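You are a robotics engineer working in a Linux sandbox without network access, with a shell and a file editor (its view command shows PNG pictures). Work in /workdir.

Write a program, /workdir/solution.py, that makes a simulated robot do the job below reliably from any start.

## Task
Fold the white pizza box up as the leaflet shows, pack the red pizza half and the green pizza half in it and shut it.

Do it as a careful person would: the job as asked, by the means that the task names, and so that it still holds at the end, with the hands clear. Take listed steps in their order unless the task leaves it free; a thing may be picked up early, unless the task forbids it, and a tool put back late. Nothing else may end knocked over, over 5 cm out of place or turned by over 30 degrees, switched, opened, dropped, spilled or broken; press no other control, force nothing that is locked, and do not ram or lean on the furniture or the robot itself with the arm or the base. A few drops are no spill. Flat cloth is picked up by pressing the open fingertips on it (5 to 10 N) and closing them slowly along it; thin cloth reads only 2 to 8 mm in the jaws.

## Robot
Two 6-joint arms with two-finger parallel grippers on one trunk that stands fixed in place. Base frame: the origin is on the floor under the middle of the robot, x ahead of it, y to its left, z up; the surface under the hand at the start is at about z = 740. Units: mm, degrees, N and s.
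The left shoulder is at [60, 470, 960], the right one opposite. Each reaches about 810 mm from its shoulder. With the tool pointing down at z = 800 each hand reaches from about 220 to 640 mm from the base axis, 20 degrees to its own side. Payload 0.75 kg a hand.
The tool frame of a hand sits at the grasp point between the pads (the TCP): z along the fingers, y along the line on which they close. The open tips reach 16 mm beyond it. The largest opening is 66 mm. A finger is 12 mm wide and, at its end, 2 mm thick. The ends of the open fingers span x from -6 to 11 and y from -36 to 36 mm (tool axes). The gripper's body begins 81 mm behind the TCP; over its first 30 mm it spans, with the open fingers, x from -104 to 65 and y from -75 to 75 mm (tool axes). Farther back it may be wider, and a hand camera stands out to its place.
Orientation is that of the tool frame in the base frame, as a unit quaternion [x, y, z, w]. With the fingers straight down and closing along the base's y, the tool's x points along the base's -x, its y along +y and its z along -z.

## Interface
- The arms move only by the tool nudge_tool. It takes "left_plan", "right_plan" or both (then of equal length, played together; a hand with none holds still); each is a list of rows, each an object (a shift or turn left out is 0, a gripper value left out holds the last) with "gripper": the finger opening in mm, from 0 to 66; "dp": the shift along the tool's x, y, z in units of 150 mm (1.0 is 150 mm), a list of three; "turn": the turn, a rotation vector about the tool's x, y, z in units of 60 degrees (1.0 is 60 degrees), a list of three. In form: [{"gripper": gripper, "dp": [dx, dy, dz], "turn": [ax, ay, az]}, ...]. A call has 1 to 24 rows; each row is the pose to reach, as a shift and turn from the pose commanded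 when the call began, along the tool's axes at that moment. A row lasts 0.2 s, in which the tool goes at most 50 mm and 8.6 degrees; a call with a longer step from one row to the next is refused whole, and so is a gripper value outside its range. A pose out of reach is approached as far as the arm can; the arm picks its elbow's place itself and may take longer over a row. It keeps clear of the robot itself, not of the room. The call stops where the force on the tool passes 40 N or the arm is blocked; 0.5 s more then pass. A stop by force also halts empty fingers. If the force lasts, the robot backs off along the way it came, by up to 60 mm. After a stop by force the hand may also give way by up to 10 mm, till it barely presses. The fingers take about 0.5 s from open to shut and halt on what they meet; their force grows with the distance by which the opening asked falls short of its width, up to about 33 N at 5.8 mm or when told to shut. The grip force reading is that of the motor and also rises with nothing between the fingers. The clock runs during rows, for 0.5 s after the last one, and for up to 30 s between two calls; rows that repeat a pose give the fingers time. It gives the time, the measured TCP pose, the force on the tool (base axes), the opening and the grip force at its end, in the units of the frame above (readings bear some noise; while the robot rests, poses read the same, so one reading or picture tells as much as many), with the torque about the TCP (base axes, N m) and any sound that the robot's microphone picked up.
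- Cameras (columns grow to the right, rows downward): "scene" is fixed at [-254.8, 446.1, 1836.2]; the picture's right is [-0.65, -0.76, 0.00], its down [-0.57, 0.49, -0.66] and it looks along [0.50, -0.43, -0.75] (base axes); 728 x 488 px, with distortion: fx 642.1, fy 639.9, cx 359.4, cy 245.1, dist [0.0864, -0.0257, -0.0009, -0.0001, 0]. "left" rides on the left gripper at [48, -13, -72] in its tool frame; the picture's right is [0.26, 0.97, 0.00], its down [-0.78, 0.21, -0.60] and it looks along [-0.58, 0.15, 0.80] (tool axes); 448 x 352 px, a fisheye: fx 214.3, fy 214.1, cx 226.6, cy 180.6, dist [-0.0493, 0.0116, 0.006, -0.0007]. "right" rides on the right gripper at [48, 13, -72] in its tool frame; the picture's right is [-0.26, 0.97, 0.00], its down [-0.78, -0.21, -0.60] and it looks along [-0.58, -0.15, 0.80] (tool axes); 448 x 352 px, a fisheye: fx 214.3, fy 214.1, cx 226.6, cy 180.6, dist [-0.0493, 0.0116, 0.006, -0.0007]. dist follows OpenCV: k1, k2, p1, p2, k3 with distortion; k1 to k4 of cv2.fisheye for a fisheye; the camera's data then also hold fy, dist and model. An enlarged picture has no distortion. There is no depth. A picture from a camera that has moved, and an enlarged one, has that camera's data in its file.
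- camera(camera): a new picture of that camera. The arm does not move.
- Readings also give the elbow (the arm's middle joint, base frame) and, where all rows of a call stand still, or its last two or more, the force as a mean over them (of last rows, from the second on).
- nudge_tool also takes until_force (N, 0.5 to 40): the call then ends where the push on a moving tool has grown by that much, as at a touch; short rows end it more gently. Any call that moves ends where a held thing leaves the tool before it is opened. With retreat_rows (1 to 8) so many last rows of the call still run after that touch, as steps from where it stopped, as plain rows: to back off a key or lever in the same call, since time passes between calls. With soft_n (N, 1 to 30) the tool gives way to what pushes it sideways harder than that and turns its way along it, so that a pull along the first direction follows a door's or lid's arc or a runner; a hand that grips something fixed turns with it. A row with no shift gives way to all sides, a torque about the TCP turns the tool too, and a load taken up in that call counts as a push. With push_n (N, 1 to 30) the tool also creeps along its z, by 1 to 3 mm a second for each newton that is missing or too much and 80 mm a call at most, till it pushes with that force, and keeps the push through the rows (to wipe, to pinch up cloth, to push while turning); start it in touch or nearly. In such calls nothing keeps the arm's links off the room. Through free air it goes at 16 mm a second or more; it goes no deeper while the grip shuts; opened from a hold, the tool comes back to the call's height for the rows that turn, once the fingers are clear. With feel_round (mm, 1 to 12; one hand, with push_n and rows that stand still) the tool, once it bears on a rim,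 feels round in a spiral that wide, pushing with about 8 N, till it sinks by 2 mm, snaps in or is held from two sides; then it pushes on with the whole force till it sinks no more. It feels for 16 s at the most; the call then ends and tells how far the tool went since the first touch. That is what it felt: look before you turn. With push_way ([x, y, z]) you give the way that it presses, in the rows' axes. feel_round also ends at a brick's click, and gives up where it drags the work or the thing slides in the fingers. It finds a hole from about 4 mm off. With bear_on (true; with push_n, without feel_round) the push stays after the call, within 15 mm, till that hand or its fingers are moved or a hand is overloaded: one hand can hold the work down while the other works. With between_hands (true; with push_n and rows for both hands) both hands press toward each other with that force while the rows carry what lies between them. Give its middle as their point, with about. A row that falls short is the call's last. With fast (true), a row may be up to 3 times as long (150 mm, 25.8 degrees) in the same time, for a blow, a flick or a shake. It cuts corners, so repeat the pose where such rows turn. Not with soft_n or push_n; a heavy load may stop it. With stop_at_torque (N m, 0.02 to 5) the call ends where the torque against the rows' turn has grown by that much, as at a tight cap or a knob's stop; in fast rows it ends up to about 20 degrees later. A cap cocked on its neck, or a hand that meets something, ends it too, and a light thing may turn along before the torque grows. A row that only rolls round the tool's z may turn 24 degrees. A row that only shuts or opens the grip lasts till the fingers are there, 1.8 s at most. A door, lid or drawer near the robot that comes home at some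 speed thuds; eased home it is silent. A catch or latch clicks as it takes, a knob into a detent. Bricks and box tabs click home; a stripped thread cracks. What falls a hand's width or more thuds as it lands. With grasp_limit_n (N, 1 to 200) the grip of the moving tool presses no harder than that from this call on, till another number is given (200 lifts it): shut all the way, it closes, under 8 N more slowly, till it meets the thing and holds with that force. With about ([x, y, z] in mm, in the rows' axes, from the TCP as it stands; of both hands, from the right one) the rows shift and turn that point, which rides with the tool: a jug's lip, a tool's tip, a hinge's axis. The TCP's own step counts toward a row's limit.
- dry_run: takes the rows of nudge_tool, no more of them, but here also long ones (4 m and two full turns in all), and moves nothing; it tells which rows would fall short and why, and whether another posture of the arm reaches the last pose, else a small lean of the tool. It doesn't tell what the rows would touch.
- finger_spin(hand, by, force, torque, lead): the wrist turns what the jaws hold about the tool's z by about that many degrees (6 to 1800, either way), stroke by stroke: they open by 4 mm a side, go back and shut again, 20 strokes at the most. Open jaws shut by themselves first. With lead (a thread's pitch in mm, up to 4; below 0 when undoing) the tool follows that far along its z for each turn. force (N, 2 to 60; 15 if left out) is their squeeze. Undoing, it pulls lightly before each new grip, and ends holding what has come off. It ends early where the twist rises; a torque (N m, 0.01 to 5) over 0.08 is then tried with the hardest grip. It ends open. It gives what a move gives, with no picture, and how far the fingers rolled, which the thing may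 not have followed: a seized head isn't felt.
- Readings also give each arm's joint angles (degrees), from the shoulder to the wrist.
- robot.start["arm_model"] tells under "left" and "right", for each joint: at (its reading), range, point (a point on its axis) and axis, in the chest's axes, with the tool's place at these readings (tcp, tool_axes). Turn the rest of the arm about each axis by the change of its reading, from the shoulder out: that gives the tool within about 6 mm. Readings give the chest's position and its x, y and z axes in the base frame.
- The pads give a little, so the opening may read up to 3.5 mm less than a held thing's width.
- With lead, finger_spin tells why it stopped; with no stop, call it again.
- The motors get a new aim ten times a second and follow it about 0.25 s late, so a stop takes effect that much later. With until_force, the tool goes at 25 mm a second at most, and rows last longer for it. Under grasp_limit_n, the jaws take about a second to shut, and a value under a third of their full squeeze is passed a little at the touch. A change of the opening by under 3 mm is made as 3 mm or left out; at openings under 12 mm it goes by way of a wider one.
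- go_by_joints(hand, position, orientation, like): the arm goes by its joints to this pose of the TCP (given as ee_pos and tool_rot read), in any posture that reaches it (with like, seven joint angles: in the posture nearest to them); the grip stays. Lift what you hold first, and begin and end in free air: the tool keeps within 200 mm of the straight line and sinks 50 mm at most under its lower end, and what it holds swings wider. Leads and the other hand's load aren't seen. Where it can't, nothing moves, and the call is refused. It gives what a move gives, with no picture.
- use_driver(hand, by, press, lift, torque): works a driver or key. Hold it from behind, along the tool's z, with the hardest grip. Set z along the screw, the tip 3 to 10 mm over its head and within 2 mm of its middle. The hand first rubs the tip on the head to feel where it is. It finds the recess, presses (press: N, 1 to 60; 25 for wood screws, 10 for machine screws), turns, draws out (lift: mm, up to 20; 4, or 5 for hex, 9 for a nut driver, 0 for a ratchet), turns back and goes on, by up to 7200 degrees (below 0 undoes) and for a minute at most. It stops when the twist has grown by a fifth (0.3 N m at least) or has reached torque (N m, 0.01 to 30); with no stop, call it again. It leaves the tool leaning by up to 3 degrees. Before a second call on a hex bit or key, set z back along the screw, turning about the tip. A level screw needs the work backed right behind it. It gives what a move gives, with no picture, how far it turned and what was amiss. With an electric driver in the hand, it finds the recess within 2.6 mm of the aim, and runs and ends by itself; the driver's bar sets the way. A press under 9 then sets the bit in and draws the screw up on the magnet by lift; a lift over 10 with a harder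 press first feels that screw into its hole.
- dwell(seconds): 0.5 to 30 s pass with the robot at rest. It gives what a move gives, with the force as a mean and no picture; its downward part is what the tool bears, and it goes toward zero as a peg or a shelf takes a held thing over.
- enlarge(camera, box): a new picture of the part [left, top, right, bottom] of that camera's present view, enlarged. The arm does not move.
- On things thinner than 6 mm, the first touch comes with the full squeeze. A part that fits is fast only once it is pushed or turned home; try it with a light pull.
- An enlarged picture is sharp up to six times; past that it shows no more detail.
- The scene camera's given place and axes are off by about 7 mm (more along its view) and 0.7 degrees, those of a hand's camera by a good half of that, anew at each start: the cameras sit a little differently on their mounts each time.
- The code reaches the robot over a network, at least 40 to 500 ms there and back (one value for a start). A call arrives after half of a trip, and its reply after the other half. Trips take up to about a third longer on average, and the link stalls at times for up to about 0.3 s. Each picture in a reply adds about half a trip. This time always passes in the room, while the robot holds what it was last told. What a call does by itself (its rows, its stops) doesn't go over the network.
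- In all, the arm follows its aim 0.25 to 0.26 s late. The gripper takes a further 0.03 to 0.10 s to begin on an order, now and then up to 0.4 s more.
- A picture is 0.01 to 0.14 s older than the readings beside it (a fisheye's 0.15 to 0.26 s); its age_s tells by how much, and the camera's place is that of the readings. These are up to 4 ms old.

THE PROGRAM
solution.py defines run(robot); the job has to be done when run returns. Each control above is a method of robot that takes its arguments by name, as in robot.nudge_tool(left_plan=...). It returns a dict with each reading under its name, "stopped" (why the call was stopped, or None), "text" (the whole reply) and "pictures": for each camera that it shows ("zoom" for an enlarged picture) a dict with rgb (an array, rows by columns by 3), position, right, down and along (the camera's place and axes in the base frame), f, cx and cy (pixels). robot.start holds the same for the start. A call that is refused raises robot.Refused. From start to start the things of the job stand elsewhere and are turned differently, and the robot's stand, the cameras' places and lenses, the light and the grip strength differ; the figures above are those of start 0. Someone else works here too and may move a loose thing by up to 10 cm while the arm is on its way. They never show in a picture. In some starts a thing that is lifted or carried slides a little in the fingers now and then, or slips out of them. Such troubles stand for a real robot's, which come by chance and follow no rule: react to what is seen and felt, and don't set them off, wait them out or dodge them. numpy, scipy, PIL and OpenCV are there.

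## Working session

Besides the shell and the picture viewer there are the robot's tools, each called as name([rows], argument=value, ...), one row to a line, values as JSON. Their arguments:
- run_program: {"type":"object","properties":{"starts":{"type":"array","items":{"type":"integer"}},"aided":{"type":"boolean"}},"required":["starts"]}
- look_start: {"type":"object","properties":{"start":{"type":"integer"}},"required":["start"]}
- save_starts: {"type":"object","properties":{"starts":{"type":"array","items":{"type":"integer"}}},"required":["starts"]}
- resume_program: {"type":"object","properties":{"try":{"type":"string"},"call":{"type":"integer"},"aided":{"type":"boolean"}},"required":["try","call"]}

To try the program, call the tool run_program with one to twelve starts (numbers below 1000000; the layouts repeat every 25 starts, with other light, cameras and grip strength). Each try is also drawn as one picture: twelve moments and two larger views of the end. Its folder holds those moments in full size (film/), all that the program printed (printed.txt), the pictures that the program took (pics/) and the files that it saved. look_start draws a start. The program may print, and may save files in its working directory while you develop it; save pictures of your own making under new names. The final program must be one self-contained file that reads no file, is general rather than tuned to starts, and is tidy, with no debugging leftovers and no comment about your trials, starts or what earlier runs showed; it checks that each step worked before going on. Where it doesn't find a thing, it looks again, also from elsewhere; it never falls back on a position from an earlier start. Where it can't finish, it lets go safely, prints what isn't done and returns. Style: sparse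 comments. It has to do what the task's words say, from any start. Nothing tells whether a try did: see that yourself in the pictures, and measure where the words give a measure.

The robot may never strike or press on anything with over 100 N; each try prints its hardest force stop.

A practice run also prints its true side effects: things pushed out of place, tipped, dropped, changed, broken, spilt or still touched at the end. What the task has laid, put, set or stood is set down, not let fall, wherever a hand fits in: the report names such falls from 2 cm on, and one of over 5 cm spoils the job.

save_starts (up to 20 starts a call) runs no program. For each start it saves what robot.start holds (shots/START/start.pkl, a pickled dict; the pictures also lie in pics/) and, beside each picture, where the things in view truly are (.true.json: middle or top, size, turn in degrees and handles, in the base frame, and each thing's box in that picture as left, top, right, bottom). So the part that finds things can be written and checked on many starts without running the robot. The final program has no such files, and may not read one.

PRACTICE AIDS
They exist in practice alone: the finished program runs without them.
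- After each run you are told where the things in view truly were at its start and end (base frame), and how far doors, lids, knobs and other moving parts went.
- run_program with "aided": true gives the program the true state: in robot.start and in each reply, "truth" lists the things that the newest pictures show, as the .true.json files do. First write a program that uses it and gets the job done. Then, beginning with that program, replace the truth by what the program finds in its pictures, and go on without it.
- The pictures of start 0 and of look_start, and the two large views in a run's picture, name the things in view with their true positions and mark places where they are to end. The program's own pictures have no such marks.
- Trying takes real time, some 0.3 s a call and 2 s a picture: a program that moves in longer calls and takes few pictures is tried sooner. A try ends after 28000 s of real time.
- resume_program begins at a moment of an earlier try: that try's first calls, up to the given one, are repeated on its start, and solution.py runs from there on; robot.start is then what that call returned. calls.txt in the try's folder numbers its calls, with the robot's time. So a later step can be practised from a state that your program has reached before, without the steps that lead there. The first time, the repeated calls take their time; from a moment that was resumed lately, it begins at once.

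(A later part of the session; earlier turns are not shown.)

```bash
cd /workdir && wc -l dev/*.py && cat dev/work.py
```

```text
  225 dev/arm.py
   68 dev/base0.py
   56 dev/cal.py
   56 dev/cal1.py
   38 dev/cal2.py
   19 dev/cal3.py
   18 dev/cal4.py
   74 dev/dbg.py
   18 dev/e1.py
   39 dev/e10.py
   17 dev/e11.py
   10 dev/e12.py
    6 dev/e13.py
   19 dev/e14.py
   26 dev/e2.py
   32 dev/e3.py
   26 dev/e4.py
   19 dev/e5.py
   24 dev/e6.py
   21 dev/e7.py
   29 dev/e8.py
   22 dev/e9.py
   61 dev/fing.py
   14 dev/fr1.py
   16 dev/fr2.py
   85 dev/head.py
   22 dev/lab.py
   81 dev/model.py
   13 dev/plot.py
  236 dev/vision.py
  383 dev/work.py
 1773 total


# ---------------------------------------------------------------- folding
ENDS = block((-1.4, 8.2), (-2, 2), [16.5])


def facing(box, lean, x):
    """Tool axes with the fingers leaning by these angles toward the box's X and Y, and the tool's x along about x."""
    z = unit([np.tan(np.radians(lean[0])), np.tan(np.radians(lean[1])), -1])
    return box.pose[:3, :3] @ frame(z, np.cross(z, [*x, 0]))


def tip_at(point, R, finger=0.0):
    """The tool's pose with the lowest corner of the shut tips, or of one finger's inner face, at a point."""
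    corners = (block((-1.4, 8.2), [finger], [16.5]) if finger else ENDS) @ R.T
    weights = np.exp(-corners[:, 2] * 2)
    low = weights @ corners / weights.sum()
    return pose(point - [low[0], low[1], corners[:, 2].min()], R)


def crossing(arm, A, B):
    """Poses from A to B that roll the hand the way its wrist allows."""
    home = np.arctan2(*(arm.points[0] - B[:3, 3])[1::-1])
    rolls = [(np.arctan2(-T[0, 1], T[1, 1]) - home + np.pi) % (2 * np.pi) - np.pi for T in (A @ FLIP, B @ FLIP)]
    poses = []
    for t in (.25, .5, .75):
        roll = home + (1 - t) * rolls[0] + t * rolls[1]
        between = (1 - t) * A + t * B
        poses.append(tool_at(apply(between, TIP), frame(between[:3, 2], [np.sin(roll), -np.cos(roll), 0])))
    return poses + [B]


FLIP = np.diag([1.0, -1, -1, 1])


class Crease:
    """A place on a crease: where its panel's outer face lies at each angle."""

    def __init__(self, box, name, along):
        parent, (x, y), (u, v), _ = PANELS[name]
        T, self.name = box.panels()[parent], name
        self.origin = apply(T, [x if u else along, y if v else along, 0])
        self.flat, self.inside = T[:3, :3] @ [u, v, 0], T[:3, 2]

    def out(self, angle):
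        return cosd(angle) * self.flat + sind(angle) * self.inside

    def at(self, angle, radius, off=0.0):
        return self.origin + radius * self.out(angle) - (CARD / 2 + off) * self.out(angle + 90)


class Job:
    def __init__(self, bot, box):
        self.bot, self.box, self.left, self.right = bot, box, bot.left, bot.right
        self.holder, self.focus = None, -20

    def at(self, *point):
        return apply(self.box.pose, point)

    def hover(self, targets, grip=None, height=75.0, exact=True):
        """Takes hands up, over and down to poses."""
        paths = {}
        for arm, T in targets.items():
            high = [shifted(P, UP * max(0.0, TABLE + height - apply(P, TIP)[2])) for P in (arm.goal, T)]
            paths[arm] = high
        self.bot.move({arm: path[0] for arm, path in paths.items()})
        self.bot.move({arm: crossing(arm, *path) for arm, path in paths.items()}, grip)
        if exact:
            self.bot.reach(targets)

    def home(self, *arms):
        self.hover({arm: tool_at(self.at(-10, arm.side * 150 + self.focus, 95), facing(self.box, (5, -22 * arm.side), (0, arm.side)))
                    for arm in arms or (self.left, self.right)}, exact=False)

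    def hold(self, arm, spot, lean, x=None, force=20.0, height=CARD):
        T = tip_at(self.at(*spot, height), facing(self.box, lean, x or (0, -arm.side)))
        self.hover({arm: shifted(T, 10 * UP)}, {arm: 0})
        self.holder = arm, T, force
        self.bot.move({arm: [T, (T, -force * UP)]}, step=5)

    def release(self):
        arm, T, _ = self.holder
        self.bot.move({arm: [T, shifted(T, 12 * UP)]}, step=8)
        self.holder = None

    def work(self, arm, path, **options):
        """A move of one hand while the other holds the card down and takes up half of the push."""
        path = [p if isinstance(p, tuple) else (p, np.zeros(3)) for p in path]
        holder, T, force = self.holder
        for _ in range(4):
            done = self.bot.move({arm: path, holder: [(T, -.5 * push * [1, 1, 0] - force * UP) for _, push in path]}, **options)
            if done or 'held thing' not in self.bot.last['stopped']:
                return done
            path = path[-1:]

    def scoop(self, arm, crease, length, R, push=16.0, upto=31):
        """Lifts a flat panel's edge by friction till its crease keeps a bend. Tells whether the finger kept the edge."""
        out, finger = crease.flat, np.sign(R[:, 1] @ crease.flat) * arm.width / 2
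        edge = crease.at(0, length)

        def beside(x, z):
            return tip_at(edge + x * out + z * UP, R, finger)

        def where():
            return (apply(arm.true, TIP + [0, finger, 0]) - edge) @ np.c_[out, UP]

        self.bot.reach({arm: beside(4, 12)}, within=2)
        self.work(arm, [beside(4, 0), (beside(4, 0), -6 * UP), (beside(-2, 0), -7 * out - 7 * UP),
                        (beside(-1, 0), -push * out - 7 * UP)], step=5)
        before = where()
        path, angle, risen = [(beside(-1, 0), -push * out - UP)], 0, 0
        while angle < 60:
            path += [(beside(length * (cosd(a) - 1) - 1, length * sind(a)), -push * out + 2 * UP) for a in (angle + 4, angle + 8)]
            angle += 8
            if angle < 24:
                continue
            self.work(arm, path, step=2)
            path, (x, z) = [], where()
            slip = before[0] - x - length + np.sqrt(max(length ** 2 - z ** 2, 0))
            print('scoop', before, angle, '%.1f %.1f slip %.1f' % (x, z, slip))
            if slip > 7:
                break
            risen = np.degrees(np.arcsin(min(1, (z - before[1]) / length)))
            if risen > upto:
                break
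        self.work(arm, [beside(0, z), beside(10, z)])
        return risen > upto - 7

    def turn_up(self, arm, crease, length, R, upto, force=4.0, width=24):
        """Gets under a panel's raised edge and turns it over its crease."""
        finger = np.sign(R[:, 1] @ crease.flat) * arm.width / 2
        start, out = self.box.angles[crease.name], crease.flat
        outside, touch = (tip_at(crease.at(0, r), R, finger) for r in (length + 5, length * cosd(start)))
        self.bot.reach({arm: shifted(outside, 8 * UP)}, within=2)
        self.work(arm, [outside, (outside, -5 * UP), (touch, -8 * out - 5 * UP), (touch, -14 * out - 3 * UP)], step=5)

        def behind(angle):
            depth = np.interp(angle, (35, 65), (min(10, length * sind(start)), 10))
            point = crease.at(angle, length) - depth * crease.out(max(angle, 80))
            push = force * crease.out(angle + 90) - max(0, 16 - angle / 4.5) * crease.out(angle)
            return tip_at(point, R, finger), push

        self.work(arm, [behind(a) for a in np.linspace(min(start + 5, 70), 70, 9)], step=4)
        self.work(arm, [(arm.goal, arm.push)], grip={arm: width}, rest=2)
        shift = abs(finger) - width / 2
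        finger = np.sign(finger) * width / 2
        start = np.degrees(np.arctan2(length * sind(70) - 10, length * cosd(70) - shift))
        path = [behind(a) for a in np.linspace(start + 8, upto, 9)]
        self.work(arm, path, step=6)
        T, push = path[-1]
        for extra in range(2, 21, 2):
            short = gap(arm.true, T)[:3] @ crease.out(upto + 90)
            print('short %.1f' % short, arm.force)
            if short < 1 or arm.force[2] > 26:
                break
            self.work(arm, [(T, push + extra * crease.out(upto + 90))], rest=6)
        self.bot.call('dwell', seconds=5)
        away = shifted(T, (upto < 120) * 25 * out)
        return [away, shifted(away, 10 * UP), shifted(away, 50 * UP)]

    def slide(self, target, front=90):
        for attempt in range(6):
            off = gap(self.box.pose, target)
            print('slide', off)
            if np.hypot(*off[:2]) < 6 and abs(off[5]) < 2:
                return
            spots = {self.left: (0, front, 3), self.right: (0, -225, 3)}
            axes = {arm: tilted((5, -20 * arm.side), (arm.side, 0, 0)) for arm in spots}
            self.hover({arm: tip_at(self.at(*spots[arm]) + 10 * UP, axes[arm]) for arm in spots},
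                       dict.fromkeys(spots, 0), height=20 if attempt else 75)
            paths = {}
            for arm, spot in spots.items():
                points = [apply(blend(self.box.pose, target, t), spot) for t in np.linspace(0, 1, 5)]
                poses = [tip_at(point, axes[arm]) for point in points]
                push = 4 * unit(points[-1] - points[0]) - 10 * UP
                paths[arm] = [poses[0], (poses[0], -10 * UP)] + [(T, push) for T in poses] + [poses[-1], shifted(poses[-1], 15 * UP)]
            self.bot.move(paths, step=8)
            self.look()

    def fold_side(self, name, arm, lean):
        box, sign, holder = self.box, 1 if name == 'sideL' else -1, self.bot.other(arm)
        R = facing(box, (-5 * sign, -lean * arm.side), (0, arm.side))
        crease = Crease(box, name, 0)
        self.hold(holder, *(((-42, -5), (4, 27)) if sign > 0 else ((60, -5), (-14, 30))), force=23)
        self.hover({arm: tip_at(crease.at(0, 49) + 15 * UP, R, np.sign(R[:, 1] @ crease.flat) * 33)}, {arm: 66})
        for attempt in range(4):
            if self.scoop(arm, crease, 44.7, R):
                break
        box.angles[name] = 14
        self.look('scooped')
        back = self.turn_up(arm, Crease(box, name, 10 * arm.side), 44.7, R, 153, width=24 if sign > 0 else 66)
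        self.look('over')
        self.work(arm, back)
        self.release()
        self.home()
        box.angles.update({name: 92, 'fear' + name[-1]: -38, 'bear' + name[-1]: -38})
        self.look('back')

    def fold_ear(self, name, arm, upto=150):
        box, sign, end = self.box, 1 if name[-1] == 'L' else -1, arm.side
        crease = Crease(box, name, 88 * sign)
        angles = np.r_[np.linspace(box.angles[name] - 8, 72, 10), np.linspace(88, upto, 7)]
        poses = []
        for a in angles:
            lean = sign * np.interp(a, (45, 90, 150), (-4, 0, 18)), -end * np.interp(a, (0, 90, 150), (4, 22, 25))
            R = facing(box, lean, (0, end))
            finger = (15 if a < 80 else 6) * np.sign(R[:, 1] @ box.pose[:3, 0] * sign)
            poses.append(tool_at(crease.at(a, 45 + 3 * end, 1 + 4 * abs(sind(a))), R, finger))
        self.hover({arm: poses[0]}, {arm: 30})
        path = [(T, 3 * crease.out(a + 90)) for a, T in zip(angles, poses)]
        self.work(arm, path[:10], step=8)
        self.work(arm, path[10:], grip={arm: 12}, step=8)
        self.bot.call('dwell', seconds=5)
        self.look('over+')
        away = shifted(poses[-3], 25 * crease.out(angles[-3]))
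        self.work(arm, [poses[-3], away, shifted(away, 50 * UP)])
        box.angles[name] = 88
        self.look('back')

    def pressing(self, front, roll, lean=20, width=66, force=4.0, radius=28):
        top = min(.72 * roll, 95)
        crease = Crease(self.box.copy(front=front, top=top), 'inner', 0)
        R = facing(self.box, (8, -lean), (-1, 0))
        return tool_at(crease.at(roll - top, radius), R, -width / 2), force * crease.out(roll - top + 90)

    def fold_front(self):
        box, arm = self.box, self.left
        R = facing(box, (12, -5), (-1, 0))
        crease = Crease(box, 'front', 0)
        self.hold(self.right, (0, -25), (-10, 31), (0, 1), 18)
        self.hover({arm: tip_at(crease.at(0, 99) + 15 * UP, R, 33)}, {arm: 66})
        for attempt in range(4):
            self.scoop(arm, Crease(box, 'top', 0), 50.3, R, 16, 40)
            break
        self.look('scooped')
        if box.angles['top'] < 3 and not FAKE: return

        R = facing(box, (8, -33), (-1, 0))
        self.hover({arm: tip_at(crease.at(0, 105) + 2 * UP, R)}, {arm: 0}, height=30)
        self.work(arm, [tip_at(crease.at(0, 90) + 2 * UP, R)] + [self.pressing(a, 0, 33 - a / 7, 0, 2, 32) for a in range(10, 91, 10)], step=8)
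        self.look('up+')
        for width in range(11, 67, 11):
            self.work(arm, [self.pressing(90, 0, 20, width, 2, 32)], grip={arm: width}, step=3)
        mark(self, 'front')

    def roll_front(self):
        arm = self.left
        self.work(arm, [self.pressing(90, roll, radius=np.interp(roll, (60, 120), (28, 33))) for roll in range(15, 121, 15)], step=6)
        for roll, lean, width, radius in ((120, 14, 56, 33), (125, 9, 47, 36), (135, 6, 41, 41), (148, 4, 36, 45)):
            self.work(arm, [self.pressing(88, roll, lean, width, 1, radius)], grip={arm: width}, step=3, rest=2)
        R = facing(self.box, (8, -4), (-1, 0))
        self.box.angles.update(front=90, top=90, inner=90)
        for width, lift in ((27, 0), (0, 3), (0, 6), (0, 9), (0, 12)):
            T = tool_at(self.at(0, 70.5 - (max(width, 19) if width else arm.width - 3) / 2, 9), R)
            self.work(arm, [(T, lift * UP)], grip={arm: width}, step=3, rest=4)
            self.look('shut %d %.0f N+' % (width, self.bot.last.get('left_finger_force', 0)))
            if arm.width < 11:
                break
        T = tool_at(self.at(0, 66, 9), R)
        self.work(arm, [(T, -12 * UP), (T, -27 * UP)], step=3, rest=5)
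        self.look('down+')
        self.work(arm, [T], grip={arm: 26}, rest=3)
        self.work(arm, [shifted(T, 60 * UP)])
        self.release()
        self.home(self.right)
        T = tip_at(self.at(0, 62, 48), facing(self.box, (5, 0), (0, 1)))
        self.hover({arm: shifted(T, 10 * UP)}, {arm: 0})
        for down in (10, 20, 30):
            self.bot.move({arm: (T, -down * UP)}, step=4, rest=3)
            self.look('press+')
        self.bot.move({arm: [T, shifted(T, 12 * UP)]}, step=8)
        self.home()

    def carry(self, target):
        """Takes the tray by its front wall and slides it to a new place."""
        arm = self.left
        T = tool_at(self.at(0, 65.5, 22), facing(self.box, (5, -2), (-1, 0)))
        self.hover({arm: shifted(T, 40 * UP)}, {arm: 30})
        self.bot.reach({arm: T})
        self.bot.move({arm: T}, {arm: 5}, rest=4)
        T = target @ inv(self.box.pose) @ T
        self.bot.reach({arm: T}, step=10)
        self.bot.move({arm: T}, {arm: 30}, rest=3)
        self.bot.move({arm: shifted(T, 50 * UP)})
        self.box.pose = target
        self.look('carried')

    def fold_wing(self, name, lean):
        box, sign, arm = self.box, 1 if name == 'wingL' else -1, self.right
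        R = facing(box, (-5 * sign, lean), (0, -1))
        crease = Crease(box, name, -182)
        self.hold(self.left, *(((-38, -170), (8, -27)) if sign > 0 else ((50, -170), (-8, -28))), force=20)
        self.hover({arm: tip_at(crease.at(0, 41) + 15 * UP, R, np.sign(R[:, 1] @ crease.flat) * 33)}, {arm: 66})
        for attempt in range(4):
            if self.scoop(arm, crease, 36.7, R, upto=30):
                break
        box.angles[name] = 14
        self.look('scooped')
        back = self.turn_up(arm, Crease(box, name, -192), 36.7, R, 152, width=12)
        self.look('over+')
        self.work(arm, back)
        self.release()
        self.home()
        box.angles[name] = 92
        self.look('back')

    def fold_flap(self, upto=98):
        box, arm = self.box, self.right
        R = facing(box, (8, 5), (-1, 0))
        crease = Crease(box, 'flap', 0)
        self.hold(self.left, (0, -128), (0, -33), force=18)
        self.hover({arm: tip_at(crease.at(0, 41) + 15 * UP, R, np.sign(R[:, 1] @ crease.flat) * 33)}, {arm: 66})
        for attempt in range(4):
            if self.scoop(arm, crease, 36.7, R, upto=30):
                break
        box.angles['flap'] = 14
        self.look('scooped')
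        back = self.turn_up(arm, crease, 36.7, R, upto, width=66)
        self.look('over+')
        self.work(arm, back)
        self.release()
        self.home()
        box.angles['flap'] = 57
        self.look('back')

    def behind_lid(self, back, lid, radius, lean=30, force=2.0, finger=0):
        crease = Crease(self.box.copy(back=back), 'lid', 0)
        R = facing(self.box, (5, lean), (-1, 0))
        return tool_at(crease.at(lid, radius, 1), R, finger), force * crease.out(lid + 90)

    def raise_back(self):
        box, arm = self.box, self.right
        R = facing(box, (8, 5), (-1, 0))
        crease = Crease(box, 'lid', 0)
        self.hold(self.left, (0, -8), (0, -28), force=18)
        self.hover({arm: tip_at(crease.at(0, 134) + 15 * UP, R, np.sign(R[:, 1] @ crease.flat) * 33)}, {arm: 66})
        self.scoop(arm, crease, 129.5, R, 12, 33)
        self.look('scooped')
        R = facing(box, (5, 33), (-1, 0))
        self.hover({arm: tip_at(crease.at(0, 145) + 3 * UP, R)}, {arm: 0}, height=30)
        self.work(arm, [tip_at(crease.at(0, 122) + 3 * UP, R)] + [self.behind_lid(.65 * a, .35 * a, 112, 33) for a in range(10, 111, 10)], step=12)
        self.bot.call('dwell', seconds=4)
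        self.look('up+')
        self.work(arm, [self.behind_lid(.65 * a, .35 * a, 112, 33, 0)[0] for a in range(100, 39, -15)], step=20)
        self.look('back+')

    def cupping(self, lid, lean):
        """The open right hand with one fingertip behind the back wall and the other on the lid."""
        reach = 66 * cosd(lean) - 1.5
        return self.behind_lid(90, lid, reach / sind(lid), lean, 2, 33)

    def shut(self):
        box, arm, left = self.box, self.right, self.left
        self.hold(left, (0, 68), (0, -33), force=14, height=48)
        self.hover({arm: shifted(self.behind_lid(26, 14, 112, 33, 0, 33)[0], box.pose[:3, 1] * -30)}, {arm: 66}, height=30)
        steps = [(.65 * a, .35 * a, 112) for a in range(40, 91, 10)] + [(75, 28, 85), (88, 32, 55), (90, 40, 55), (90, 50, 55), (90, 58, 57)]
        self.work(arm, [self.behind_lid(*step, 33, 3, 33) for step in steps] + [self.cupping(63, 33)], step=8)
        self.look('cup+')
        self.release()
        R = facing(box, (5, -25), (-1, 0))

        def tucking(lid, flap, radius, force=0.0):
            crease = Crease(box.copy(back=90, lid=lid), 'flap', 0)
            return tool_at(crease.at(flap, 36.7, 2) + (36.7 - radius) * UP, R), -force * box.pose[:3, 1]

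        start = tool_at(self.at(0, 98, 60), R)
        self.bot.move({left: shifted(left.goal, 30 * box.pose[:3, 1])})
        self.bot.reach({left: start})
        self.look('ready+', 'left')
        mark(self, 'ready')
        for flap in (65, 80, 95, 105):
            self.bot.move({left: tucking(63, flap, 45, (flap - 55) / 12)}, step=4)
            self.look('flap %d+' % flap)
        for lid, radius in ((68, 42), (72, 37), (76, 30), (80, 22)):
            self.bot.move({left: tucking(lid, 104, radius, 4), arm: self.cupping(lid, 33 - (lid - 63) / 3)}, step=3)
            self.look('lid %d+' % lid, 'left' if lid == 76 else None)
        self.bot.move({left: [shifted(left.goal, 30 * box.pose[:3, 1] + 10 * UP)]}, step=8)
        self.bot.move({arm: [self.cupping(90, 24), (self.cupping(90, 24)[0], -10 * UP)]}, step=3, rest=10)
        self.look('press+')
        self.bot.move({arm: [self.cupping(90, 24)[0], shifted(arm.goal, 10 * UP - 10 * box.pose[:3, 1]), shifted(arm.goal, 60 * UP - 20 * box.pose[:3, 1])]}, step=6)
        self.look('free+')
        self.bot.call('dwell', seconds=30)
        self.look('later')
```

resume_program(try="045_start9", call=311, aided=true)

```text
start 9: the program ran to its end; ended at 837 s after 108 calls; force stops 0; side effects: none; picture: runs/046_start9/film.png
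truly, at the start (base frame, mm): white pizza box middle [383.0, 38.0, 741.0], turned 174.0 degrees; red pizza half middle [574.0, 71.0, 756.0], turned 92.0 degrees; white pizza box inside top [383.0, 36.0, 743.0], turned 174.0 degrees; green pizza half middle [576.0, -19.0, 756.0], turned -88.0 degrees; white pizza box lid middle [364.0, -139.0, 741.0], turned to 0.0 degrees (shut 90.0, open 0.0); white pizza box lid flap middle [355.0, -221.0, 741.0], turned to 0.0 degrees (shut 90.0, open 0.0); white pizza box left lid wing middle [452.0, -152.0, 741.0], turned to 0.0 degrees (shut 90.0, open 0.0); white pizza box right front ear middle [295.0, 142.0, 741.0], turned to -0.0 degrees (shut 90.0, open 0.0); white pizza box right lid wing middle [275.0, -132.0, 741.0], turned to 0.0 degrees (shut 90.0, open 0.0); white pizza box back wall middle [373.0, -53.0, 741.0], turned to -0.0 degrees (shut 90.0, open 0.0); white pizza box front wall middle [393.0, 129.0, 741.0], turned to -0.0 degrees (shut 90.0, open 0.0); white pizza box wall top middle [396.0, 155.0, 741.0], turned to -0.0 degrees (shut 90.0, open 0.0); white pizza box right side middle [284.0, 49.0, 741.0], turned to -0.0 degrees (shut 90.0, open 0.0); white pizza box inner wall middle [399.0, 180.0, 741.0], turned to 0.0 degrees (shut 90.0, open 0.0); white pizza box left back ear middle [471.0, -63.0, 741.0], turned to 0.0 degrees (shut 90.0, open 0.0); white pizza box right back ear middle [275.0, -42.0, 741.0], turned to 0.0 degrees (shut 90.0, open 0.0)
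truly, at the end (base frame, mm): white pizza box middle [362.0, 2.0, 742.0], turned 180.0 degrees; red pizza half middle [574.0, 71.0, 756.0], turned 92.0 degrees; white pizza box inside top [362.0, 1.0, 743.0], turned 180.0 degrees; green pizza half middle [576.0, -19.0, 756.0], turned -88.0 degrees; white pizza box wall top middle [363.0, 68.0, 787.0], turned to 89.3 degrees (shut 90.0, open 0.0); white pizza box front wall middle [363.0, 72.0, 764.0], turned to 89.4 degrees (shut 90.0, open 0.0); white pizza box lid middle [361.0, -176.0, 742.0], turned to 0.0 degrees (shut 90.0, open 0.0); white pizza box inner wall middle [363.0, 65.0, 764.0], turned to 89.7 degrees (shut 90.0, open 0.0); white pizza box right lid wing middle [291.0, -178.0, 758.0], turned to 94.7 degrees (shut 90.0, open 0.0); white pizza box left lid wing middle [430.0, -179.0, 758.0], turned to 102.8 degrees (shut 90.0, open 0.0); white pizza box lid flap middle [361.0, -257.0, 747.0], turned to 18.7 degrees (shut 90.0, open 0.0); white pizza box back wall middle [362.0, -89.0, 742.0], turned to -0.0 degrees (shut 90.0, open 0.0); white pizza box right back ear middle [311.0, -62.0, 764.0], turned to 93.2 degrees (shut 90.0, open 0.0); white pizza box left back ear middle [412.0, -63.0, 763.0], turned to 90.3 degrees (shut 90.0, open 0.0); white pizza box right side middle [286.0, 3.0, 764.0], turned to 90.5 degrees (shut 90.0, open 0.0); white pizza box left side middle [438.0, 2.0, 764.0], turned to 91.6 degrees (shut 90.0, open 0.0)
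truly, parts that move: white pizza box lid turns from 90 (shut) to 0 (open) degrees: 0 at the start, -0.2 to 1.3 on the way, 0 at the end; white pizza box lid flap turns from 90 (shut) to 0 (open) degrees: 0 at the start, 0 to 96.7 on the way, 18.7 at the end; white pizza box left lid wing turns from 90 (shut) to 0 (open) degrees: 0 at the start, 0 to 172 on the way, 102.8 at the end; white pizza box right front ear turns from 90 (shut) to 0 (open) degrees: -0 at the start, -0 to 89.6 on the way, 89.6 at the end; white pizza box right lid wing turns from 90 (shut) to 0 (open) degrees: 0 at the start, 0 to 159.1 on the way, 94.7 at the end; white pizza box back wall turns from 90 (shut) to 0 (open) degrees: -0 at the start, -0.5 to 0.1 on the way, -0 at the end; white pizza box front wall turns from 90 (shut) to 0 (open) degrees: -0 at the start, -0 to 90.5 on the way, 89.4 at the end; white pizza box wall top turns from 90 (shut) to 0 (open) degrees: -0 at the start, -0 to 90.4 on the way, 89.3 at the end
 | box [0. 0.] -0 wingL=102.9 
scoop [-0.5  0.6] 24 -3.5 15.1 slip -0.2
scoop [-0.5  0.6] 32 -10.2 25.9 slip -0.9
scooped | box [0. 0.] 1 flap=19.8 
short 2.9 [ -6.6 -12.    1.9]
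short -0.5 [ -6.2 -11.1   0.8]
over+ | box [0. 1.] 0 lid=1.3 flap=96.7 | l [  -1.9 -131.2    5.1] F[-1.  5. 16.] w0 | r [  -2.5 -206.2   31.6] F[ -6. -11.   1.] w66 
back | box [ 0. -1.] 0 flap=55.4 
! | box [0. 0.] 0 front=89.4 top=90.3 inner=88.8 flap=55.4 sideL=91.6 sideR=90.5 bearL=90.3 bearR=93.2 wingL=102.9 wingR=94.7 
scoop [-19.    4.8] 24 -31.2 60.8 slip -2.9
scoop [-19.    4.8] 32 -40.1 76.7 slip -4.0
scooped | box [0. 0.] 0 flap=18.9 
up+ | box [0. 0.] 0  | l [  0.6 -11.6   4.8] F[-1.  2. 16.] w0 | r [ -2.6 -45.9 148.8] F[ -7. -10.  -1.] w0 
back+ | box [0. 0.] 0  | l [  0.7 -11.5   4.8] F[ 5. -4. 13.] w0 | r [   1.8 -198.1   91.2] F[2. 1. 3.] w0 
carried | box [2.2 0. ] 0 top=89.3 inner=89.8 
cup+ | box [0. 0.] 0 front=90.2 | l [ 0.2 64.5 49. ] F[-0.  0. 15.] w0 | r [ -3.5 -44.7  55.1] F[-5. -6.  2.] w66 
ready+ | box [ 0. -1.] 0 front=89.4 | l [-0.5 98.3 59.5] F[ 5. -6. -3.] w0 | r [ -3.3 -44.6  55.1] F[-5. -6.  3.] w66 
flap 65+ | box [0. 0.] 0  | l [-1.4 76.  77.1] F[-6.  5.  2.] w0 | r [ -3.3 -43.6  55.1] F[-5. -7.  2.] w66 
flap 80+ | box [0. 0.] 0  | l [-2.  67.1 71. ] F[-5.  6.  2.] w0 | r [ -3.3 -43.6  55.1] F[-6. -7.  3.] w66 
flap 95+ | box [0. 0.] 0  | l [-2.3 57.1 65.4] F[-5.  6.  2.] w0 | r [ -3.3 -43.6  55.1] F[-5. -7.  3.] w66 
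flap 105+ | box [0. 0.] 0  | l [-3.5 50.2 64.3] F[-5.  7.  2.] w0 | r [ -3.3 -43.6  55.1] F[-6. -5.  2.] w66 
lid 68+ | box [0. 0.] 0  | l [-1.9 52.7 57.1] F[ 1. -1.  3.] w0 | r [ -2.2 -42.6  51.1] F[-6. -9.  2.] w66 
lid 72+ | box [0. 0.] 0  | l [-1.8 53.  53.3] F[ 0. -3.  3.] w0 | r [ -2.8 -43.1  47.8] F[-6. -6.  3.] w66 
lid 76+ | box [0. 0.] 0  | l [-1.5 53.4 50.9] F[ 1. -1.  4.] w0 | r [ -1.8 -42.3  44.5] F[-6. -7.  2.] w66 
lid 80+ | box [0. 0.] 0  | l [-2.3 54.1 49.2] F[-4.  4.  1.] w0 | r [ -2.5 -42.7  40.6] F[-5. -6.  3.] w66 
press+ | box [0. 0.] 0  | l [ 0.4 88.6 55.7] F[ 6. -6. -4.] w0 | r [ -7.3 -48.8  19. ] F[0. 1. 2.] w66 
free+ | box [0. 0.] 0  | l [ 0.4 88.6 55.7] F[ 5. -6. -4.] w0 | r [  0.7 -60.9  94.3] F[ 4.  4. -3.] w66 
later | box [0. 0.] 0  
! | box [0. 0.] 0 front=89.4 top=89.3 inner=89.7 flap=18.7 sideL=91.6 sideR=90.5 bearL=90.3 bearR=93.2 wingL=102.8 wingR=94.7
```

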